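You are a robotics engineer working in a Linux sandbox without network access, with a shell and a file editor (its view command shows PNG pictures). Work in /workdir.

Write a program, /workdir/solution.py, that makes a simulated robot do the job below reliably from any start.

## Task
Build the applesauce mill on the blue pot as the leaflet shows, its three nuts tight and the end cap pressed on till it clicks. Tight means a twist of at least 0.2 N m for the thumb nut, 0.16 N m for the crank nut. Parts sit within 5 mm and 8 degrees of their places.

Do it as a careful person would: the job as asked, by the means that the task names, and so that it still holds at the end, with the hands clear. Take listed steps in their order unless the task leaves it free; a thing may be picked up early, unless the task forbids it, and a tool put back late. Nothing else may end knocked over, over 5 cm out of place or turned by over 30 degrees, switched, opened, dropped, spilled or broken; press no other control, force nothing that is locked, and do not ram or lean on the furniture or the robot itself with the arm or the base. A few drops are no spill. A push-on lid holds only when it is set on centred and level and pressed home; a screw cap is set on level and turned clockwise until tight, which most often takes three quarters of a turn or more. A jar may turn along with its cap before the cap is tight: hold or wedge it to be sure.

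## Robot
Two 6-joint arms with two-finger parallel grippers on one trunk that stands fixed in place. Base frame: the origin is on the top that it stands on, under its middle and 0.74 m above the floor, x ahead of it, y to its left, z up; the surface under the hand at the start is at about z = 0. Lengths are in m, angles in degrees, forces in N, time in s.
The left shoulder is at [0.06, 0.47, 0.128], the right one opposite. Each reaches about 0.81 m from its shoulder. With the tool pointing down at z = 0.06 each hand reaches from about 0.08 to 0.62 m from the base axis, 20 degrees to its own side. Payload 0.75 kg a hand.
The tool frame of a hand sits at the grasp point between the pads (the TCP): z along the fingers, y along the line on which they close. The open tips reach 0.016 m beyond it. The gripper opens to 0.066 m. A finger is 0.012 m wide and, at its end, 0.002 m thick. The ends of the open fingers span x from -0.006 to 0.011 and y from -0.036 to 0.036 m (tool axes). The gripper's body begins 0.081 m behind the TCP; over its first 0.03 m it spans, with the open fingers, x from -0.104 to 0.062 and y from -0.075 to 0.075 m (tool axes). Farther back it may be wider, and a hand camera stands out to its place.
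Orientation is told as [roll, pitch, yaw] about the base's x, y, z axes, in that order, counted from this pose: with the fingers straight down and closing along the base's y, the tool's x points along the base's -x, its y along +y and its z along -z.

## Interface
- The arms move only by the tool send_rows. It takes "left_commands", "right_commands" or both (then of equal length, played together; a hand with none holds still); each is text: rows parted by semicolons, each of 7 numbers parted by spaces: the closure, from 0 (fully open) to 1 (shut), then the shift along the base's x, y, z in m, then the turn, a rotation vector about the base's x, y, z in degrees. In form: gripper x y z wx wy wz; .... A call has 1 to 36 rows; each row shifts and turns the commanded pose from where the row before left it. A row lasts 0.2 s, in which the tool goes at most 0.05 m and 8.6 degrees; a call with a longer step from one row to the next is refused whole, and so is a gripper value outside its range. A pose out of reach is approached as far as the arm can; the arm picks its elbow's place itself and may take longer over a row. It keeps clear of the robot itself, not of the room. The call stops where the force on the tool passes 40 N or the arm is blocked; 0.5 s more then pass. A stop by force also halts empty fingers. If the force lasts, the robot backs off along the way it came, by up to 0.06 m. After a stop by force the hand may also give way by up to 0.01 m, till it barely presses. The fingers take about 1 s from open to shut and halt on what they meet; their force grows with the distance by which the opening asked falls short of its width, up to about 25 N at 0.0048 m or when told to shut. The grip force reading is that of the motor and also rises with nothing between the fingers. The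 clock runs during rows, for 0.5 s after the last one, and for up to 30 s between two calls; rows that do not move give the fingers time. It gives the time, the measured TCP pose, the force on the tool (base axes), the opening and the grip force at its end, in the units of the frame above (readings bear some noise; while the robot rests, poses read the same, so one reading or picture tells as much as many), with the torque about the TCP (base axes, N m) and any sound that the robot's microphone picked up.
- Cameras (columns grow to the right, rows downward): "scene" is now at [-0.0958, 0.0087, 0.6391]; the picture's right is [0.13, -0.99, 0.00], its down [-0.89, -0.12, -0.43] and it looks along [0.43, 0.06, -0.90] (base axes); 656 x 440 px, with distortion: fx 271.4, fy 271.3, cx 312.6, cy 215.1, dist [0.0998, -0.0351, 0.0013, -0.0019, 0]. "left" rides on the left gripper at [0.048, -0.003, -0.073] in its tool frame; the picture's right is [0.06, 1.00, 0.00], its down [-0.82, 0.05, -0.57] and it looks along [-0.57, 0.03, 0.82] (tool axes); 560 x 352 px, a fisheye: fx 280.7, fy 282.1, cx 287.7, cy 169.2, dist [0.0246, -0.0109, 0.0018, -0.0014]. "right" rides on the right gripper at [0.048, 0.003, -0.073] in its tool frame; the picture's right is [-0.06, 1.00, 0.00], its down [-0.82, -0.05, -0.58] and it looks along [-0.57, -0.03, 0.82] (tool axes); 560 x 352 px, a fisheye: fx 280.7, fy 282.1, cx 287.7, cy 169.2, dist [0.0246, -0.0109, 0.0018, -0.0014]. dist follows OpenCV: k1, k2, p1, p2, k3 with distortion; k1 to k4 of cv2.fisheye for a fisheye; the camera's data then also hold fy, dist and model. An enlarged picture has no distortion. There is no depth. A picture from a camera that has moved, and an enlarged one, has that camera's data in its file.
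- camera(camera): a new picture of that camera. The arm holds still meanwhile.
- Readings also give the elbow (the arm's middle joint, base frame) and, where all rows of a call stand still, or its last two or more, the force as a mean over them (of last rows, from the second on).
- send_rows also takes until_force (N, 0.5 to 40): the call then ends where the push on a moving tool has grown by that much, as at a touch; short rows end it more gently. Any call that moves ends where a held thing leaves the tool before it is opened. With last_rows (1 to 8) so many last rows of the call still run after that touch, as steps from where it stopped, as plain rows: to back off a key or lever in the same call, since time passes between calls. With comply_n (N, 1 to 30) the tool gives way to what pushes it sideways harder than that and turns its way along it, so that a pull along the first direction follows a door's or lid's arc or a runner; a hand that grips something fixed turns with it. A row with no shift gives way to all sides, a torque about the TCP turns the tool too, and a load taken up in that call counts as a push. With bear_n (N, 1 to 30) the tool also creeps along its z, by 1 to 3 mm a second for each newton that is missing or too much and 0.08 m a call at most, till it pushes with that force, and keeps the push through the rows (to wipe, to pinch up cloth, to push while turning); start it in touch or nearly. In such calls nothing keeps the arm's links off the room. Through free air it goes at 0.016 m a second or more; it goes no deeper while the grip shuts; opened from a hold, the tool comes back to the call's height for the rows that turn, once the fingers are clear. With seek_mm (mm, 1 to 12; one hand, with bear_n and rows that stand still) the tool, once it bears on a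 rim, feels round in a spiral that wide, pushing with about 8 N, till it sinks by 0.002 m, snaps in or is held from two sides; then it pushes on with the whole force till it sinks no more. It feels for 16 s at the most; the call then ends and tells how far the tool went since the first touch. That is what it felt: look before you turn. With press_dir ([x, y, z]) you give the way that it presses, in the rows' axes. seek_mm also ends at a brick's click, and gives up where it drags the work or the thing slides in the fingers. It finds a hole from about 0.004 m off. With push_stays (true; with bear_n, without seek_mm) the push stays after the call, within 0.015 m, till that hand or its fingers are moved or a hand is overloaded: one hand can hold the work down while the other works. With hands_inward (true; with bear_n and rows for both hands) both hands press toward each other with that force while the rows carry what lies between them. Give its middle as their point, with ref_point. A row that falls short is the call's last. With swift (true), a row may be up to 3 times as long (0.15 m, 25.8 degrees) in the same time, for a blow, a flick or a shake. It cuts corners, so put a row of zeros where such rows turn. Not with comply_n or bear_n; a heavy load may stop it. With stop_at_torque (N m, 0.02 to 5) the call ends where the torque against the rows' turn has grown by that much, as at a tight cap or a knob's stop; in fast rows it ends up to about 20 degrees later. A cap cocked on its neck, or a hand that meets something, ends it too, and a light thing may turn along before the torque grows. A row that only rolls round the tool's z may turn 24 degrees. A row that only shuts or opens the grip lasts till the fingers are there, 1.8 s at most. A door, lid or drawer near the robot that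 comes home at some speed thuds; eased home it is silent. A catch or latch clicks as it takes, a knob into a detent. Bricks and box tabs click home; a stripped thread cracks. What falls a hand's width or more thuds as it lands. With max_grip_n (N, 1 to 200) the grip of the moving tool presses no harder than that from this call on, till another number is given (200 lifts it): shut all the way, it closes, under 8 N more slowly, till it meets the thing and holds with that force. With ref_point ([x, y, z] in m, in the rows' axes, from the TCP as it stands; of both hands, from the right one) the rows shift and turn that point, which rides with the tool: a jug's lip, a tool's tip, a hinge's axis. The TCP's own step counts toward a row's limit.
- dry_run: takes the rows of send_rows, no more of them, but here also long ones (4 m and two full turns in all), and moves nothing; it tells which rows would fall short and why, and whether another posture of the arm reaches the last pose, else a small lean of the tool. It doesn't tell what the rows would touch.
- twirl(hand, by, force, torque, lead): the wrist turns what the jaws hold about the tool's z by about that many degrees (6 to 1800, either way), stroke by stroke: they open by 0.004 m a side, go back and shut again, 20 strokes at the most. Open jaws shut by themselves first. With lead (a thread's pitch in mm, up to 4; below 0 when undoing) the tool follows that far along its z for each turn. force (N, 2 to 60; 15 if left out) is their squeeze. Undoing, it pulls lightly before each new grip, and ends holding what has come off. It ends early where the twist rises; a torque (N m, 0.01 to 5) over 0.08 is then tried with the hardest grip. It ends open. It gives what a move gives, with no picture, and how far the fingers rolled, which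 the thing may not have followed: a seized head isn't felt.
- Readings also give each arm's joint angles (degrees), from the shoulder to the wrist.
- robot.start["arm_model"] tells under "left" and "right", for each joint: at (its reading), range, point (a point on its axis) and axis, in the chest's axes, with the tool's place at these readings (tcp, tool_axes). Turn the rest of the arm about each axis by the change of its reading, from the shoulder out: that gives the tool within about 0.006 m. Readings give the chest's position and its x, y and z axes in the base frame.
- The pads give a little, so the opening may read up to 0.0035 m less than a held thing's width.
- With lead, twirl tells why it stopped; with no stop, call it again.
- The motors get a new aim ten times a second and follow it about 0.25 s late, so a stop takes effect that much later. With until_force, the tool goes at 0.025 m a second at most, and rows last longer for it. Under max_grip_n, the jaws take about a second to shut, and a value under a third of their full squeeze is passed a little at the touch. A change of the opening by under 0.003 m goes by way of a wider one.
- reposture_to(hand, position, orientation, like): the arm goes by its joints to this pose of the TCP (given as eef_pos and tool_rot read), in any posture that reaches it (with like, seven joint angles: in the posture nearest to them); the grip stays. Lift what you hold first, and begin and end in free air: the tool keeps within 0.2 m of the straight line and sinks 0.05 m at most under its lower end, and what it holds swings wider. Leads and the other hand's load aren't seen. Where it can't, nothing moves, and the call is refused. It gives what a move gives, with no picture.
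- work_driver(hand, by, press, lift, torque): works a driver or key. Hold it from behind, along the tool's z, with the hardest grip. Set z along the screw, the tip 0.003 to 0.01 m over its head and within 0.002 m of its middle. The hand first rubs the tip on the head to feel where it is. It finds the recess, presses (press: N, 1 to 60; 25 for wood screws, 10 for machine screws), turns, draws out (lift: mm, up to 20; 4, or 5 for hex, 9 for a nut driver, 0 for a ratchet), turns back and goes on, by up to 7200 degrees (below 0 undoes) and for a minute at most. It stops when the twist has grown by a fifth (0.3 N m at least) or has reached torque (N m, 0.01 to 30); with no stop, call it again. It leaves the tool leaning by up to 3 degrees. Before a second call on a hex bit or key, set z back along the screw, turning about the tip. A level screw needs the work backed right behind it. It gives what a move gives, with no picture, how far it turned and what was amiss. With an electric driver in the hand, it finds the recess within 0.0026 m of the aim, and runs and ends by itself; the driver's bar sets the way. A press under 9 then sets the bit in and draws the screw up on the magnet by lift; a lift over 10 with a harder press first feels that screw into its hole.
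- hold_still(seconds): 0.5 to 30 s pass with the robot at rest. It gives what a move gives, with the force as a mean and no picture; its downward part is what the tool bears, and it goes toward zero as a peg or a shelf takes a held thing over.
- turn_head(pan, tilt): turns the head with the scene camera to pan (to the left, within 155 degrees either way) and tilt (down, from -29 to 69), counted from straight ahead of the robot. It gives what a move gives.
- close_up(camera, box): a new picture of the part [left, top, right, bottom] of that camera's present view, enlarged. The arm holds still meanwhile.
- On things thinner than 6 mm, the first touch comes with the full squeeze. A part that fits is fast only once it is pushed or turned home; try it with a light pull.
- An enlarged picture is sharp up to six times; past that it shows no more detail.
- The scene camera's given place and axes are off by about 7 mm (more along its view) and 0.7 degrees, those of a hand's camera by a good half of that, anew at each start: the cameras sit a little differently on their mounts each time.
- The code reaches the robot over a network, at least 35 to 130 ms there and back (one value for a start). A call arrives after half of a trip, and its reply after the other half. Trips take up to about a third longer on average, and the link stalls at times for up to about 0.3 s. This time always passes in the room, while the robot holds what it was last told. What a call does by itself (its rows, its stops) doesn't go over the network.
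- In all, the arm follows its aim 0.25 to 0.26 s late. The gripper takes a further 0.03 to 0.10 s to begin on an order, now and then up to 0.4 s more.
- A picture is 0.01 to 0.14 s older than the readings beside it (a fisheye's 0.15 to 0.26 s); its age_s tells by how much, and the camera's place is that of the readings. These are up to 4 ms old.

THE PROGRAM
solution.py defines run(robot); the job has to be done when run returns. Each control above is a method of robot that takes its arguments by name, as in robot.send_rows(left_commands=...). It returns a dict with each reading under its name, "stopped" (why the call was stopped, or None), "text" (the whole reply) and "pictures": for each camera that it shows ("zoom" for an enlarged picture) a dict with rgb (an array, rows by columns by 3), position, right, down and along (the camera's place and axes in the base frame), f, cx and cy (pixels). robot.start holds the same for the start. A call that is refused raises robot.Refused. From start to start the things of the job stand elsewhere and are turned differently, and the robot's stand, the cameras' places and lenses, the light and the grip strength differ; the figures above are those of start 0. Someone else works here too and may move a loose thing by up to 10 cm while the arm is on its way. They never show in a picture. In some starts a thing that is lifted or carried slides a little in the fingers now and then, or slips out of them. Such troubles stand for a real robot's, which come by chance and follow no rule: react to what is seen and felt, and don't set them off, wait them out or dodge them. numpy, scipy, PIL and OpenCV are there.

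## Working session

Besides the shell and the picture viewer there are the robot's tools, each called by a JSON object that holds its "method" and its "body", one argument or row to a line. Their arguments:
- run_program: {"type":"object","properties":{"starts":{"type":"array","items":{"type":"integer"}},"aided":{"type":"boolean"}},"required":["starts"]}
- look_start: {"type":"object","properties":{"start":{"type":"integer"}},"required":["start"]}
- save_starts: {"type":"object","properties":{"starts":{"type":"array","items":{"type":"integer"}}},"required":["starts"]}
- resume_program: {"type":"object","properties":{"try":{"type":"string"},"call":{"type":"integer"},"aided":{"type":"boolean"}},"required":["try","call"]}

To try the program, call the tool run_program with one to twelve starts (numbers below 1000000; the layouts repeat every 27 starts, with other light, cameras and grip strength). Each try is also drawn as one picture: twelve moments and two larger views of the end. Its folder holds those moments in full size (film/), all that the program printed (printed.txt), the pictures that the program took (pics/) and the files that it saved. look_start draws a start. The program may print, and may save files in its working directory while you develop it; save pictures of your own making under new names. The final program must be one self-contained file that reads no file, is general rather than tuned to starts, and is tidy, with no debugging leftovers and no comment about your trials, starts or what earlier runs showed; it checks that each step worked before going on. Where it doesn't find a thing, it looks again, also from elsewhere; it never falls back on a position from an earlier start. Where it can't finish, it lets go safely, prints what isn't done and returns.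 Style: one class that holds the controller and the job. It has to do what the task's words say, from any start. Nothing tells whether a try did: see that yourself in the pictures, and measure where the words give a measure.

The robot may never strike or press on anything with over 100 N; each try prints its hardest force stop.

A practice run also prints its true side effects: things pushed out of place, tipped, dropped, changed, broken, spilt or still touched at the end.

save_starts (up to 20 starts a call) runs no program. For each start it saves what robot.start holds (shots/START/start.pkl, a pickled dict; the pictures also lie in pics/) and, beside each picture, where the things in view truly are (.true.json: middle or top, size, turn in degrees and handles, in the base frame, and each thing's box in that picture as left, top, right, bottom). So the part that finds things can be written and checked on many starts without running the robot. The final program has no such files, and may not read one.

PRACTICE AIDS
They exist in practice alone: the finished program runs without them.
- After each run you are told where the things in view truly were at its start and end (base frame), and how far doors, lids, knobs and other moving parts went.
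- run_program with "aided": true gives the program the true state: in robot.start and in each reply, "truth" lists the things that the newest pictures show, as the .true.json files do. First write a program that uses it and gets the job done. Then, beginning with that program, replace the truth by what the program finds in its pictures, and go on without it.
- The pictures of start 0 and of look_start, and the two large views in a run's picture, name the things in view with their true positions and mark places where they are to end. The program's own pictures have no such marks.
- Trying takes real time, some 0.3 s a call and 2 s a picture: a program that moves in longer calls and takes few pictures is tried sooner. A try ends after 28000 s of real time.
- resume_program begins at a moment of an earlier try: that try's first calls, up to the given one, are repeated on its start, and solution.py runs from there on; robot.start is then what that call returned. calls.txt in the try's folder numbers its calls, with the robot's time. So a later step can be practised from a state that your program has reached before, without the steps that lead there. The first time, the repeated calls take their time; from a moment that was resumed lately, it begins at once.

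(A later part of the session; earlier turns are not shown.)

```bash
cd /workdir && ls && wc -l src/*.py dev.py && cat build.sh
```

```text
__pycache__
an1.py
an2.py
armerr.py
armerr0.pkl
armerr4.pkl
armfit.py
base.py
build.sh
dev.py
fing.py
geo.py
lg.sh
mill.py
mont.py
ov.py
par.json
pics
plot.py
runs
shapes.py
shots
solution.py
src
start0
t_gr.py
t_lf.py
t_ortho.py
t_plan.py
t_vis.py
v
vis.py
  239 src/00_head.py
  121 src/10_filter.py
  263 src/20_vision.py
   49 src/30_motion.py
  159 src/40_plan.py
  189 src/60_job.py
  113 dev.py
 1133 total
#!/bin/sh
cd /workdir && cat src/*.py > mill.py && python3 -c "import mill"
```

```bash
cd /workdir && cat src/00_head.py src/10_filter.py
```

```text
"""Builds the applesauce mill on the blue pot, step by step as its leaflet shows.

Every part has a small solid model. The models' outlines are fitted to the edges in the pictures, and one Kalman filter
joins these fits into the poses of the parts, of the cameras and of the hands, whose joint errors it learns on the way.
Models are given in mm, everything else in m; angles are in degrees unless a name says otherwise.
"""
import itertools
from collections import namedtuple

import cv2
import numpy as np
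from numpy.linalg import inv, norm
from scipy.spatial import ConvexHull
from scipy.spatial.transform import Rotation

MM = 0.001

# base: the part that it goes on; seat: its place there; entry: the height over the seat where it may first touch;
# period: the turn after which it looks the same, 0 if round; pads: the heights to grip it at; width: its width there.
Part = namedtuple('Part', 'base seat entry period pads width')
Mishap = RuntimeError


def pose(turn=(0, 0, 0), at=(0, 0, 0)):
    """A rigid transform from a rotation vector and a position."""
    result = np.eye(4)
    result[:3, :3] = cv2.Rodrigues(np.radians(np.asarray(turn, float)))[0]
    result[:3, 3] = at
    return result


def shift(x=0.0, y=0.0, z=0.0):
    return pose(at=(x, y, z))


def spin(angle):
    return pose((0, 0, angle))


def twist(x):
    """The transform for a small step of three lengths and three angles in radians."""
    return pose(np.degrees(x[3:]), x[:3])


def untwist(T):
    return np.r_[T[:3, 3], Rotation.from_matrix(T[:3, :3]).as_rotvec()]


def step_between(a, b):
    """The shift and the turn, both in the base's axes, that lead from pose a to pose b."""
    return np.r_[b[:3, 3] - a[:3, 3], Rotation.from_matrix(b[:3, :3] @ a[:3, :3].T).as_rotvec(degrees=True)]


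def stepped(T, step):
    result = pose(step[3:]) @ T
    result[:3, 3] = T[:3, 3] + step[:3]
    return result


def adjoint(T):
    R = T[:3, :3]
    return np.block([[R, np.cross(np.eye(3), T[:3, 3]) @ R], [np.zeros((3, 3)), R]])


def moved(T, points):
    return np.asarray(points) @ T[:3, :3].T + T[:3, 3]


def unit(v):
    return v / (norm(v, axis=-1, keepdims=True) + 1e-12)


def bearing(v):
    return np.degrees(np.arctan2(v[1], v[0]))


def lean(T):
    return np.degrees(np.arccos(np.clip(T[2, 2], -1, 1)))


def wrapped(angle, period=360):
    return (angle + period / 2) % period - period / 2


def spread(mm, degrees):
    """The covariance of a pose from its standard deviations, each one number or three."""
    return np.diag(np.r_[np.ones(3) * mm * MM, np.radians(np.ones(3) * degrees)] ** 2)


def lathe(*profile, x=0):
    """A turned solid from its (radius, height) corners, listed anticlockwise."""
    return 'lathe', np.array(profile, float) * MM, np.array([x * MM, 0, 0])


def wire(points):
    """Edges without a body."""
    return 'wire', np.array(points, float) * MM, None


def hull(points):
    """A convex body without edges."""
    points = np.array(points, float) * MM
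    return 'hull', points, np.unique(ConvexHull(points).equations.round(7), axis=0)


def block(x0, x1, y, z0, z1):
    return hull(list(itertools.product((x0, x1), (-y, y), (z0, z1))))


def ring(radius, z, x=0):
    a = np.linspace(0, 2 * np.pi, 33)
    return wire(np.c_[x + radius * np.cos(a), radius * np.sin(a), z + 0 * a])


def oblong(x0, x1, y, z):
    return wire([(x0, -y, z), (x1, -y, z), (x1, y, z), (x0, y, z), (x0, -y, z)])


def box(x0, x1, y, z0, z1):
    posts = [wire([(x, side, z0), (x, side, z1)]) for x in (x0, x1) for side in (-y, y)]
    return [block(x0, x1, y, z0, z1), oblong(x0, x1, y, z0), oblong(x0, x1, y, z1), *posts]


def pot_handle(s):
    legs = [wire([(s * 78, y, 64), (s * 93, y, 64)]) for y in (-26.9, -19.1, 19.1, 26.9)]
    bow = [wire([(s * x, -16, 64), (s * x, 16, 64)]) for x in (96.2, 104)]
    return [*legs, *bow, block(s * 78, s * 104, 26, 60, 64)]


def bowl_lug(s):
    stud = lathe((0, 80), (3, 80), (3, 100.4), (0, 101), x=s * 90)
    edge = wire([(s * 78, -16, 80), (s * 104, -16, 80), (s * 104, 16, 80), (s * 78, 16, 80)])
    return [block(s * 77, s * 104, 16, 77, 80), edge, stud]


def paddle_blade(s):
    a = np.radians(np.r_[0, np.linspace(0, 90, 13), 90])
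    r = np.r_[14.3, [45.2] * 13, 14.3]
    edge = np.c_[s * r * np.cos(a), s * r * np.sin(a), 2.9 + 16.8 * a / a[-1]]
    slices = [np.vstack([edge[i:i + 4], edge[[i, i + 3]] * (0.3, 0.3, 1)]) for i in (1, 4, 7, 10)]
    return [wire(edge), *[hull(np.vstack([p - (0, 0, 0.8), p - (0, 0, 2.5)])) for p in slices]]


def finger(s, opening):
    def placed(points):
        return [(x, s * (opening / MM / 2 + y), z) for x, y, z in points]

    edge = [(16.6, 20, -25), (8.6, 1.6, 16), (8.6, -0.1, 16), (-1.4, -0.1, 16), (-20, 5.1, -35)]
    tip = edge + [(-1.4, 1.6, 16), (-17, 20, -25), (18.5, 5.1, -35)]
    root = [(x, y, z) for x in (-21, 20) for y, z in ((5, -35), (21, -25), (33, -38), (33, -81), (8, -81))]
    return [wire(placed(edge)), hull(placed(tip)), hull(placed(root))]


class MillBuilder:
    """The controller and the job."""

    SHAPES = {
        'pot': [lathe((0, 0), (71, 0), (77, 6), (77, 79.3), (73.5, 79.3), (73.5, 10), (69, 5.3), (0, 5.3)),
                *pot_handle(1), *pot_handle(-1)],
        'collar': [lathe((53.7, 0), (72, 0), (72, 8), (82.3, 8), (82.3, 17.4), (53.7, 17.4))],
        'bowl': [lathe((41, 0), (52.5, 0), (52.5, 11), (59, 11), (59, 13), (52, 16), (79, 78.5), (79, 80), (74.7, 80),
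                       (48.9, 12.6), (48.9, 4.5), (41, 4.5)), *bowl_lug(1), *bowl_lug(-1)],
        'sieve': [lathe((0, 0), (47.5, 0), (47.5, 2.4), (9.9, 2.4), (9.9, 21.7), (6.1, 21.7), (4.4, 19.6), (4.4, 4),
                        (0, 4))],
        'holder': box(-28, 28, 28, 0, 20),
        'leaflet': [wire([(0, 210, 2), (153, 210, 265), (153, -210, 265), (0, -210, 2), (0, 210, 2)]),
                    hull([(x, y, z) for x, z in ((1, 0), (154, 265), (193, 0)) for y in (-209, 209)])],
        'spindle': [lathe((0, 0), (2.5, 0), (4, 1.5), (4, 15), (0, 15)), *box(-5.5, 5.5, 5.5, 15, 35.8),
                    lathe((0, 36), (5, 36), (5, 89.3), (0, 89.3)), *box(-3.4, 3.4, 3.4, 89.3, 97.3),
                    lathe((0, 97.3), (3, 97.3), (3, 109), (0, 109.3))],
        'paddle': [lathe((5, 0), (14.3, 0), (14.3, 40), (5, 39.9)), oblong(-6, 6, 6, 40.01), *paddle_blade(1),
                   *paddle_blade(-1)],
        'spring': [lathe((7.4, 0), (9, 0), (9, 23), (7.4, 23))],
        'washer': [lathe((5.7, 0), (13, 0), (13, 6.5), (12.5, 7), (6.4, 7), (5.7, 6))],
        'bar': [*box(-104, 104, 16, 0, 10), ring(3.6, 10, 90.1), ring(3.6, 10, -90.1), ring(8.3, 10)],
        'first thumb nut': [lathe((3.3, 0), (12.4, 0), (12.15, 14), (3.3, 14))],
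        'second thumb nut': [lathe((3.3, 0), (12.4, 0), (12.15, 14), (3.3, 14))],
        'bush': [lathe((5.3, 0), (7.7, 0), (7.7, 9.6), (13, 9.6), (13, 17.5), (12.5, 18), (6.1, 18), (5.3, 17.2))],
        'crank': [lathe((0, 0), (11, 0), (11, 9.3), (0, 9.3)), oblong(-3.7, 3.7, 3.7, 9.31), block(8, 53, 7.8, 0, 8.8),
                  *[wire([(8, y, z), (52, y, z)]) for y in (-7.8, 7.8) for z in (0, 8.8)],
                  lathe((0, 0), (11, 0), (11, 8.7), (4, 8.7), (4, 47.8), (2, 50), (0, 50), x=60.2)],
        'crank nut': [lathe((3.2, 0), (13.2, 0), (13.1, 15), (3.2, 15))],
        'grip': [lathe((4.6, 0), (11.3, 0), (11.3, 8.8), (13.5, 19.8), (13.5, 28), (11, 31), (5.4, 31), (4.6, 30.3))],
        'cap': [lathe((0, 0), (8.8, 0), (9, 13.2), (5, 15.4), (0, 16)), ring(9.05, 7.7)],
    }
    # The leaflet's steps, in their order.
    PARTS = {
        'collar': Part('pot', (0, 0, 71.3), 8, 0, (12,), 28.6),
        'bowl': Part('collar', (0, 0, 6.4), 11, 180, (55,), 3),
        'sieve': Part('bowl', (0, 0, 4.5), 10, 0, (11,), 19.8),
        'spindle': Part('sieve', (0, 0, 6.7), 15, 90, (72, 84), 10),
        'paddle': Part('spindle', (0, 0, -4), 113, 180, (30,), 28.6),
        'spring': Part('spindle', (0, 0, 36), 73, 0, (13,), 18),
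        'washer': Part('spindle', (0, 0, 59), 50, 0, (5,), 26),
        'bar': Part('bowl', (0, 0, 80), 21, 180, (5.5,), 32),
        'first thumb nut': Part('bowl', (90, 0, 90), 11, 0, (7,), 24.5),
        'second thumb nut': Part('bowl', (-90, 0, 90), 11, 0, (7,), 24.5),
        'bush': Part('spindle', (0, 0, 69.2), 40, 0, (13,), 26),
        'crank': Part('spindle', (0, 0, 89.3), 20, 360, (5.5,), 15.6),
        'crank nut': Part('spindle', (0, 0, 98.6), 11, 0, (8,), 26.2),
        'grip': Part('crank', (60.2, 0, 8.7), 41, 0, (23,), 27),
        'cap': Part('crank', (60.2, 0, 41), 9, 0, (7,), 18),
    }
    # The gripper's rail, its camera, its motor and the housing on its far side.
    GRIPPER = [block(-24, 22, 76, -112, -81), block(42, 64, 11, -92, -72), block(-28, 28, 28, -225, -112),
               block(-106, -24, 24, -145, -90)]
    HANDS = ('left', 'right')
    UPPER_ARM, FOREARM, WRIST = 0.30594, 0.3, 0.1997
    JOINT_RANGE = np.array([(-165, 165), (-45, 76), (14, 160), (-110, 110), (15, 123), (-168, 168)])
    WIDEST = 0.066
    DOWN = pose((0, 180, 0))
    PAD = np.array([0.002, 0, 0.012])
    MAP, CELL, MAP_CORNER = (330, 500), 0.004, np.array([-0.4, -1.0])

    # About how far each joint's aim has to lead before friction lets the joint follow.
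    PLAY = np.array([0.17, 0.7, 0.4, 0.12, 0.15, 0.1])

    def __init__(self, robot):
        start = robot.start
        self.robot, self.random = robot, np.random.default_rng(0)
        self.parent, self.local, self.slot, self.errors, self.cov = {}, {}, {}, {}, np.zeros((0, 0))
        self.lens = {word + ' camera': picture for word, picture in start['pictures'].items()}
        self.shoulder = {h: np.add(start['chest position'], start['arm_model'][h]['point'][1]) for h in self.HANDS}
        self.read = {h: self.reading(start, h) for h in self.HANDS}
        self.aim = {h: self.posture(h, self.read[h]) for h in self.HANDS}
        self.droop = {h: np.zeros(6) for h in self.HANDS}
        self.closure = {h: 0.0 for h in self.HANDS}
        self.opening = {h: start[h + '_opening'] for h in self.HANDS}
        self.given_mount = {h: inv(self.read[h]) @ self.given_pose(start['pictures'][h]) for h in self.HANDS}
        self.skins = {name: self.skin(shape, 0.003) for name, shape in self.SHAPES.items()}
        self.body = self.skin(self.GRIPPER, 0.012)
        self.finger = self.skin(finger(1, 0), 0.006)
        self.unknown = np.zeros(self.MAP, np.float32)
        for hand in self.HANDS:
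            self.errors[hand + ' arm'] = np.zeros(9)
            self.add_frame(hand + ' arm', None, self.read[hand], np.diag(np.radians([1.5] * 6 + [0.5] * 3) ** 2))
            self.add_frame(hand, hand + ' arm', np.eye(4), spread(0.8, 0.2))
            self.add_frame(hand + ' camera', hand, self.given_mount[hand], spread(5, 0.4))

    # ---- Kinematics. A posture is six angles: swivel, shoulder, elbow, forearm roll, wrist bend and tool roll. ----

    def links(self, hand, posture):
        """The frames at the shoulder, the elbow, the wrist and the tool."""
        swivel, shoulder, elbow, roll, bend, tool_roll = posture
        frames = [pose((0, 0, swivel), self.shoulder[hand]) @ pose((0, shoulder, 0))]
        frames.append(frames[0] @ pose((0, elbow, 0), (0, 0, self.UPPER_ARM)))
        frames.append(frames[1] @ pose((0, 0, roll), (0, 0, self.FOREARM)) @ pose((0, bend, 0)))
        frames.append(frames[2] @ pose((0, 0, tool_roll), (0, 0, self.WRIST)))
        return frames

    def posture(self, hand, tool):
        """The elbow-up posture for a tool pose; out of reach, its elbow is straight."""
        a, b = self.UPPER_ARM, self.FOREARM
        wrist = tool[:3, 3] - self.WRIST * tool[:3, 2] - self.shoulder[hand]
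        elbow = np.arccos(np.clip((wrist @ wrist - a * a - b * b) / (2 * a * b), -1, 1))
        shoulder = np.arccos(wrist[2] / norm(wrist)) - np.arctan2(b * np.sin(elbow), a + b * np.cos(elbow))
        shoulder, elbow = np.degrees([shoulder, elbow])
        rest = inv(spin(bearing(wrist)) @ pose((0, shoulder + elbow, 0))) @ tool
        side = 1 if rest[0, 2] >= 0 else -1
        return np.array([bearing(wrist), shoulder, elbow, bearing(side * rest[:2, 2]), side * lean(rest),
                         bearing(side * rest[2, :2] * (-1, 1))])

    def joint_room(self, posture):
        """How far each joint is from the nearer end of its range."""
        return np.minimum(posture - self.JOINT_RANGE[:, 0], self.JOINT_RANGE[:, 1] - posture)

    def true_tool(self, hand, read, errors):
        """The tool's pose for a read one, given six joint offsets and three sags in radians."""
        posture = self.posture(hand, read)
        sag = np.sin(np.radians(np.cumsum(posture[[1, 2, 4]]))) * errors[6:]
        return self.links(hand, posture + np.degrees(errors[:6] + [0, sag[0], sag[1], 0, sag[2], 0]))[3]

    def as_read(self, hand, tool):
        """What the robot would read with the hand truly at this pose."""
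        goal, read = tool @ inv(self.local[hand]), tool
        for _ in range(4):
            read = self.links(hand, self.posture(hand, read))[3]
            read = read @ inv(self.true_tool(hand, read, self.errors[hand + ' arm'])) @ goal
        return read

    # ---- The filter: a tree of frames, each with an uncertain pose in its parent. None is the base frame. ----

    def add_frame(self, name, parent, local, covariance):
        """Adds a frame, or forgets all that was known of it."""
        if name not in self.slot:
            self.slot[name] = slice(len(self.cov), len(self.cov) + len(covariance))
            self.cov = np.pad(self.cov, (0, len(covariance)))
        slot = self.slot[name]
        self.parent[name], self.local[name] = parent, local
        self.cov[slot, :] = self.cov[:, slot] = 0
        self.cov[slot, slot] = covariance

    def chain(self, name):
        return [name] + self.chain(self.parent[name]) if name else []

    def where(self, name, within=None):
        result = np.eye(4)
        for frame in self.chain(name):
            result = self.local[frame] @ result
        return inv(self.where(within)) @ result if within else result

    def sensitivity(self, name, within):
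        """How a frame's pose within another one changes with the state, in its own axes."""
        result, here = np.zeros((6, len(self.cov))), inv(self.where(name))
        for sign, start in ((1, name), (-1, within)):
            for frame in self.chain(start):
                effect = sign * adjoint(here @ self.where(frame))
                if frame in self.errors:
                    hand, back = frame.split()[0], inv(self.local[frame])
                    nudged = [self.true_tool(hand, self.read[hand], self.errors[frame] + e) for e in 1e-5 * np.eye(9)]
                    effect = effect @ np.array([untwist(back @ T) / 1e-5 for T in nudged]).T
                result[:, self.slot[frame]] += effect
        return result

    def doubt(self, name, within):
        J = self.sensitivity(name, within)
        return J @ self.cov @ J.T + spread(0.02, 0.02)

    def learn(self, name, within, information, pull):
        """Takes in a measurement of one frame within another, given in information form."""
        J = self.sensitivity(name, within)
        gain = self.cov @ J.T @ inv(np.eye(6) + information @ J @ self.cov @ J.T)
        change = gain @ pull
        self.cov = self.cov - gain @ information @ J @ self.cov
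        self.cov = (self.cov + self.cov.T) / 2
        for frame in self.local:
            if frame in self.errors:
                hand = frame.split()[0]
                self.errors[frame] = self.errors[frame] + change[self.slot[frame]]
                self.local[frame] = self.true_tool(hand, self.read[hand], self.errors[frame])
            else:
                self.local[frame] = self.local[frame] @ twist(change[self.slot[frame]])

    def assume(self, name, within, expected, covariance):
        information = inv(covariance)
        self.learn(name, within, information, information @ untwist(inv(self.where(name, within)) @ expected))

    def loosen(self, name, covariance, pivot=np.eye(4)):
        """Allows for an unknown motion about a pivot, which is given in the frame itself."""
        self.cov[self.slot[name], self.slot[name]] += adjoint(pivot) @ covariance @ adjoint(pivot).T

    def attach(self, name, parent):
        """From now on the frame moves with another parent."""
        change = np.eye(len(self.cov))
        change[self.slot[name]] = self.sensitivity(name, parent)
        self.local[name], self.parent[name] = self.where(name, parent), parent
        self.cov = change @ self.cov @ change.T

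    def track(self, hand, read):
        """Follows a new reading. The hand's small error beyond the joint model fades as the arm moves on."""
        step = step_between(self.read[hand], read)
        kept = np.exp(-(norm(step[:3]) + 0.003 * norm(step[3:]) + 0.002) / 0.2)
        slot = self.slot[hand]
        self.cov[slot, :] *= kept
        self.cov[:, slot] *= kept
        self.cov[slot, slot] += (1 - kept ** 2) * spread(0.8, 0.2)
        self.local[hand] = twist(kept * untwist(self.local[hand]))
        self.read[hand] = read
        self.local[hand + ' arm'] = self.true_tool(hand, read, self.errors[hand + ' arm'])
```

```bash
cd /workdir && cat src/20_vision.py src/30_motion.py
```

```text
    # ---- Models as a camera sees them ----

    def shape(self, name):
        if name in self.HANDS:
            return [*finger(1, self.opening[name]), *finger(-1, self.opening[name]), *self.GRIPPER]
        return self.SHAPES[name]

    def things(self):
        return [name for name in self.SHAPES if name in self.local]

    @staticmethod
    def outline(shape, eye, gap):
        """Points on the creases and silhouettes, their tangents, and the same points just off the surface."""
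        pieces = []

        def line(a, b, lift):
            count = int(norm(b - a) / gap + 0.7)
            points = a + (np.arange(count)[:, None] + 0.5) / max(count, 1) * (b - a)
            pieces.append((points, np.tile(unit(b - a), (count, 1)), points + lift))

        for kind, corners, centre in shape:
            if kind == 'wire':
                along = np.r_[0, np.cumsum(norm(np.diff(corners, axis=0), axis=1))]
                at = np.arange(gap / 2, along[-1], gap)
                points = np.array([np.interp(at, along, column) for column in corners.T]).T
                pieces.append((points, unit(np.diff(corners, axis=0))[np.searchsorted(along, at) - 1], points))
            elif kind == 'lathe':
                sides = np.roll(corners, -1, 0) - corners
                outward = unit(sides)[:, ::-1] * (1, -1)
                view = eye - centre
                for i, (r, z) in enumerate(corners):
                    if r > 0 and outward[i] @ outward[i - 1] < 0.92:
                        a = np.linspace(0, 2 * np.pi, int(np.clip(2 * np.pi * r / gap, 8, 240)), endpoint=False)
                        radial = np.c_[np.cos(a), np.sin(a), 0 * a]
                        points, lift = centre + r * radial + (0, 0, z), 0.15 * MM * unit(outward[i] + outward[i - 1])
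                        pieces.append((points, np.cross((0, 0, 1), radial), points + lift[0] * radial + (0, 0, lift[1])))
                    if outward[i, 0] > 0.3:
                        facing = (r + outward[i, 1] / outward[i, 0] * (z - view[2])) / (norm(view[:2]) + 1e-9)
                        if abs(facing) < 0.95:
                            for a in np.arctan2(view[1], view[0]) + np.arccos(facing) * np.array([1, -1]):
                                plane = np.array([(np.cos(a), np.sin(a), 0), (0, 0, 1)])
                                start = centre + corners[i] @ plane
                                line(start, start + sides[i] @ plane, 0.15 * MM * outward[i] @ plane)
        return [np.vstack(column) for column in zip(*pieces)]

    @staticmethod
    def hidden(shape, points, eye, margin=-0.15 * MM):
        """Which points the shape hides from the eye."""
        result, ray = np.zeros(len(points), bool), eye - points
        with np.errstate(all='ignore'):
            for kind, corners, extra in shape:
                if kind == 'hull':
                    slope = ray @ extra[:, :3].T
                    t = (margin - points @ extra[:, :3].T - extra[:, 3]) / slope
                    result |= np.where(slope < 0, t, 0).max(1, initial=0) < np.where(slope >= 0, t, 1).min(1, initial=1)
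                elif kind == 'lathe':
                    p, (r, z), (dr, dz) = points - extra, corners.T, (np.roll(corners, -1, 0) - corners).T
                    dz = np.where(abs(dz) < 1e-6, 1e-6, dz)
                    u, v = r + (p[:, 2:] - z) * dr / dz, ray[:, 2:] * dr / dz
                    a = (ray * ray)[:, :2].sum(1, keepdims=True) - v * v
                    b = (ray * p)[:, :2].sum(1, keepdims=True) - u * v
                    root = np.sqrt(b * b - a * ((p * p)[:, :2].sum(1, keepdims=True) - u * u))
                    for t in ((root - b) / a, -(root + b) / a):
                        share = (p[:, 2:] + t * ray[:, 2:] - z) / dz
                        result |= ((t > 0) & (t < 1) & (share >= 0) & (share <= 1)).any(1)
        return result

    def in_sight(self, points, camera, but=()):
        """Which points of the base frame no known thing and no hand hides from the camera."""
        result = np.ones(len(points), bool)
        for name in (*self.HANDS, *self.things()):
            if name not in but:
                shape = self.shape(name)[:6] if camera == name + ' camera' else self.shape(name)
                margin = 0.7 * MM if name in self.HANDS else -0.15 * MM
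                eye = self.where(camera, name)[:3, 3]
                result[result] = ~self.hidden(shape, moved(inv(self.where(name)), points[result]), eye, margin)
        return result

    # ---- Pictures ----

    @staticmethod
    def given_pose(picture):
        result = pose(at=picture['position'])
        axes = np.array([picture['right'], picture['down'], picture['along']]).T
        result[:3, :3] = Rotation.from_matrix(axes).as_matrix()
        return result

    @staticmethod
    def project(picture, points):
        """The pixels of points in the camera's frame."""
        flat = points[:, :2] / np.maximum(points[:, 2:], 0.01)
        r2 = (flat * flat).sum(1, keepdims=True) + 1e-18
        if picture.get('model') == 'fisheye':
            angle = np.arctan(np.sqrt(r2))
            flat = flat * angle / np.sqrt(r2) * np.polyval([*picture['dist'][::-1], 1], angle ** 2)
        elif picture.get('model') == 'radial':
            flat = flat * np.polyval([*picture['dist'][1::-1], 1], np.minimum(r2, 2))
        return flat * (picture['f'], picture.get('fy', picture['f'])) + (picture['cx'], picture['cy'])

    @staticmethod
    def inside(picture, pixels):
        return ((pixels > 3) & (pixels < np.array(picture['rgb'].shape[1::-1]) - 4)).all(-1)

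    def take(self, camera, points=None):
        """A new picture, enlarged to the given points of the base frame; None if they are out of view."""
        lens, word = self.lens[camera], camera.split()[0]
        if points is None:
            picture = self.robot.camera(camera=word)['pictures'][word]
        else:
            size = np.array(lens['rgb'].shape[1::-1])
            pixels = self.project(lens, moved(inv(self.where(camera)), points))
            low, high = np.clip(pixels.min(0), 0, size), np.clip(pixels.max(0), 0, size)
            if (high - low).min() < 2:
                return None
            half = np.maximum((high - low) / 2, 32)
            middle = np.clip((low + high) / 2, half, size - half)
            frame = [int(round(v)) for v in (*(middle - half), *(middle + half))]
            picture = self.robot.close_up(camera=word, box=frame)['pictures']['zoom']
        if word in self.HANDS:
            self.track(word, self.given_pose(picture) @ inv(self.given_mount[word]))
        return dict(picture, camera=camera, smooth=cv2.GaussianBlur(picture['rgb'].astype(np.float32), (0, 0), 0.8))

    @staticmethod
    def edge_field(smooth):
        """The strength of thinned edges, from 0 to 1, and the cosine and sine of twice their normal's angle."""
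        level = cv2.blur(smooth, (5, 5)) + 25
        gx, gy = (cv2.Sobel(smooth, -1, i, 1 - i, scale=1 / 8) / level for i in (1, 0))
        cos, sin = (cv2.GaussianBlur(g.mean(2), (0, 0), 0.7) for g in (gx * gx - gy * gy, 2 * gx * gy))
        power = np.hypot(cos, sin) + 1e-12
        return power / (power + 0.015 ** 2) * (power / cv2.dilate(power, np.ones((3, 3)))) ** 2, cos / power, sin / power

    def edge_maps(self, picture, slack):
        """For each of 12 directions, how well an edge within some pixels of slack supports an outline point."""
        if 'edges' not in picture:
            strength, cos, sin = self.edge_field(picture['smooth'])
            picture['edges'] = [(strength * np.clip(cos * np.cos(a) + sin * np.sin(a), 0, 1) ** 3).astype(np.float32)
                                for a in np.arange(12) * np.pi / 6]
        if slack not in picture:
            disc = cv2.getStructuringElement(cv2.MORPH_ELLIPSE, (2 * slack + 1,) * 2)
            maps = np.array([cv2.GaussianBlur(cv2.dilate(e, disc), (0, 0), 0.6 * slack + 0.6) for e in picture['edges']])
            picture[slack] = maps - 0.5 * maps.mean(0)
        return picture[slack]

    def nearest_edges(self, picture, pixels, normals, reach):
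        """For each outline point, the distance along its normal to the likeliest edge, and that edge's strength."""
        at, across = np.arange(-reach - 1, reach + 1.1, 0.5), normals[:, ::-1] * (1, -1)
        lines = [((pixels + o * across)[:, None] + at[:, None] * normals[:, None]).astype(np.float32)
                 for o in (-1.5, 0, 1.5)]
        colour = np.mean([cv2.remap(picture['smooth'], line, None, cv2.INTER_CUBIC, borderMode=cv2.BORDER_REPLICATE)
                          for line in lines], 0)
        slope = colour[:, 2:] - colour[:, :-2]
        steep = norm(slope, axis=2)
        before, here, after = steep[:, :-2], steep[:, 1:-1], steep[:, 2:]
        contrast = norm(slope / (colour[:, 1:-1] + 25), axis=2)[:, 1:-1]
        peak = (here >= before) & (here > after) & (contrast > 0.01)
        offset = (at[2:-2] + 0.25 * (before - after) / np.minimum(before - 2 * here + after, -1e-9)) * peak
        strength = contrast ** 2 / (contrast ** 2 + 0.035 ** 2) * peak
        best = np.arange(len(pixels)), (strength * contrast ** 0.3 * np.exp(-2 * (at[2:-2] / reach) ** 2)).argmax(1)
        return offset[best], strength[best] * self.inside(picture, pixels)

    def traced(self, picture, T, points, tangents):
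        """An outline's pixels, their normals, the bins of those, and how the pixels move with the pose."""
        pixels = self.project(picture, moved(T, points))
        normals = unit(self.project(picture, moved(T, points + 1e-4 * tangents)) - pixels)[:, ::-1] * (1, -1)
        motion = [(self.project(picture, moved(T @ twist(e), points)) - pixels) / 1e-6 for e in 1e-6 * np.eye(6)]
        return pixels, normals, np.round(bearing(normals.T) / 15).astype(int) % 12, np.stack(motion, 2)

    def visible_outline(self, picture, name, T, border=0):
        camera, eye = picture['camera'], inv(T)[:3, 3]
        points, tangents, lifted = self.outline(self.shape(name), eye, 4 * norm(eye) / picture['f'])
        pixels = self.project(picture, moved(T, points))
        keep = ((pixels > 3 - border) & (pixels < np.array(picture['rgb'].shape[1::-1]) - 4 + border)).all(1)
        if name not in self.HANDS:
            keep[keep] = ~self.hidden(self.shape(name), lifted[keep], eye)
        keep[keep] = self.in_sight(moved(self.where(camera) @ T, lifted[keep]), camera, but=[name])
        return points[keep], tangents[keep]

    def coarse_fit(self, picture, outline, T, covariance):
        """Slides the outline over the picture, then lets a shrinking cloud of poses find the best one."""
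        points, tangents = (column[::len(column) // 300 + 1] for column in outline)
        pixels, normals, bins, motion = self.traced(picture, T, points, tangents)
        height, width = picture['rgb'].shape[:2]
        slide, prior = motion.mean(0), inv(covariance)
        range_2d = slide @ covariance @ slide.T + 2 * np.eye(2)
        gain = covariance @ slide.T @ inv(range_2d)
        across = np.einsum('ij,ijk->ik', normals, motion)
        warp = np.sqrt(abs(np.einsum('ij,jk,ik->i', across, covariance - gain @ slide @ covariance, across).mean()))
        reach, slack = int(min(3.5 * np.sqrt(range_2d.max()), 220)), 1 if warp < 3 else 3
        maps, side = self.edge_maps(picture, slack), 2 * reach + 1
        score = np.zeros((side, side), np.float32)
        for (x, y), direction in zip(np.round(pixels).astype(int) - reach, bins):
            x0, y0, x1, y1 = max(x, 0), max(y, 0), min(x + side, width), min(y + side, height)
            if x0 < x1 and y0 < y1:
                score[y0 - y:y1 - y, x0 - x:x1 - x] += maps[direction, y0:y1, x0:x1]
        slides = np.stack(np.meshgrid(*[np.arange(side) - reach] * 2), 2).reshape(-1, 2)
        best = gain @ slides[np.argmax(score.ravel() / len(bins) - 0.004 * (slides @ inv(range_2d) * slides).sum(1))]
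        cloud = inv(prior + slide.T @ slide / (1 + warp) ** 2)
        for slack in [slack] * 4 + [1] * 3 + [0] * 4:
            steps = self.random.standard_normal((300, 6)) @ np.linalg.cholesky(cloud + 1e-13 * np.eye(6)).T
            pixels, _, bins, _ = self.traced(picture, T @ twist(best), points, tangents)
            x, y = np.round(pixels[:, :, None] + motion @ steps.T).astype(int).transpose(1, 2, 0)
            score = self.edge_maps(picture, slack)[bins, y.clip(0, height - 1), x.clip(0, width - 1)].mean(1)
            elite = steps[np.argsort(0.002 * ((best + steps) @ prior * (best + steps)).sum(1) - score)[:30]]
            best, cloud = best + elite.mean(0), 0.3 * cloud + 0.7 * elite.T @ elite / 30
        return best

    def fit(self, picture, name, T, covariance):
        """Fits a model that is expected at pose T in the camera's frame; None if too little of it is in view."""
        outline = self.visible_outline(picture, name, T, border=20)
        if len(outline[0]) < 16:
            return None
        step = self.coarse_fit(picture, outline, T, covariance)
        outline = self.visible_outline(picture, name, T @ twist(step))
        if len(outline[0]) < 16:
            return None
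        variance = 0.3 ** 2 + (0.12 * MM * picture['f'] / norm(moved(T, outline[0]), axis=1)) ** 2
        for reach in (3, 3, 2, 2, 2):
            pixels, normals, _, motion = self.traced(picture, T @ twist(step), *outline)
            offset, strength = self.nearest_edges(picture, pixels, normals, reach)
            across = np.einsum('ij,ijk->ik', normals, motion)
            weight = strength / (1 + (2 * offset / reach) ** 2) ** 2 * min(1, 30 / len(offset)) / variance
            information = across.T @ (weight[:, None] * across)
            pull = across.T @ (weight * offset) + information @ step
            step = np.linalg.solve(information + inv(covariance), pull)
        support = strength * (abs(offset) < 1.3)
        return dict(pose=T @ twist(step), information=information, pull=pull, quality=support.mean(), pixels=pixels,
                    support=support, surprise=np.sqrt(step @ inv(covariance) @ step))

    def measure(self, picture, name):
        """Fits a known thing and, if it is there, learns from that. Tells whether it is, or None if it can't be seen."""
        camera = picture['camera']
        expected, doubt = self.where(name, camera), self.doubt(name, camera)
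        found = self.fit(picture, name, expected, doubt)
        if found is None:
            return None
        if name in self.SHAPES and found['quality'] < 0.85:
            leeway = self.leeway(name)
            shifted = self.fit(picture, name, expected, doubt + leeway)
            if shifted and shifted['quality'] > max(found['quality'] + 0.1, 0.5):
                self.loosen(name, leeway)
                found = shifted
        there = found['quality'] > 0.42 and found['surprise'] < 6
        if there:
            self.learn(name, camera, found['information'], found['pull'])
        return there

    def leeway(self, name):
        """How far a thing may have moved unnoticed, in the fingers or where it stands."""
        if self.parent[name] in self.HANDS:
            pivot = adjoint(inv(self.local[name]) @ shift(*self.PAD))
            return pivot @ spread((4, 0.3, 4), (2, 8, 2)) @ pivot.T
        turn = 8 if name not in self.PARTS or self.PARTS[name].period else 0
        return spread((2, 2, 3), (2, 2, turn)) if self.parent[name] else spread((6, 6, 0), (0, 0, turn))

    def around(self, name, radius=0.012):
        """Points round a thing, with a margin."""
        points = moved(self.where(name), self.skins[name][::7])
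        return (points + radius * np.vstack([np.eye(3), -np.eye(3)])[:, None]).reshape(-1, 3)

    def look(self, camera, names, points=None):
        """Takes one picture and measures these things in it, in turn."""
        picture = self.take(camera, points)
        return {name: picture and self.measure(picture, name) for name in names}

    # ---- Motion ----

    @staticmethod
    def reading(reply, hand):
        turn = Rotation.from_euler('xyz', reply[hand + '_tool_rot'], degrees=True).as_rotvec(degrees=True)
        return pose(turn, reply[hand + '_eef_pos']) @ pose((0, 180, 0))

    def note(self, reply):
        for hand in self.HANDS:
            self.track(hand, self.reading(reply, hand))
            self.opening[hand] = reply[hand + '_opening']
        return reply

    def lead(self, hand):
        """How far each joint's aim is ahead of the joint; beyond the joint's play, this tells of a contact."""
        return self.aim[hand] - self.droop[hand] - self.posture(hand, self.read[hand])

    def send(self, hand, aims, rest=2, **options):
        """Leads the arm's aim through these postures, in rows of a permitted length."""
        steps = []
        for a, b in zip([self.aim[hand], *aims], aims):
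            for count in itertools.count(1):
                tools = [self.links(hand, posture)[3] for posture in np.linspace(a, b, count + 1)]
                pieces = [step_between(*pair) for pair in zip(tools, tools[1:])]
                if all(norm(piece[:3]) < 0.045 and norm(piece[3:]) < 8.4 for piece in pieces):
                    break
            steps += pieces
            self.aim[hand] = b
        rows = [' '.join(f'{v:.5f}' for v in (self.closure[hand], *step)) for step in steps + [np.zeros(6)] * rest]
        for first in range(0, len(rows), 36):
            reply = self.note(self.robot.send_rows(**{hand + '_commands': ';'.join(rows[first:first + 36])}, **options))
            if reply['stopped']:
                self.aim[hand] = self.posture(hand, self.read[hand]) + self.droop[hand]
                break
        return reply

    def follow(self, hand, tools, free=True, **options):
        """Takes the hand through these true poses, leading each joint by its play. Free moves teach the droop."""
        last, lead, aims = self.posture(hand, self.read[hand]), self.lead(hand), []
        for tool in tools:
            posture = self.posture(hand, self.as_read(hand, tool))
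            lead = np.clip(lead + 4 * (posture - last), -self.PLAY, self.PLAY)
            aims.append(posture + self.droop[hand] + lead)
            last = posture
        reply = self.send(hand, aims, **options)
        if free:
            self.droop[hand] += self.lead(hand) - np.clip(self.lead(hand), -self.PLAY, self.PLAY)
        return reply
```

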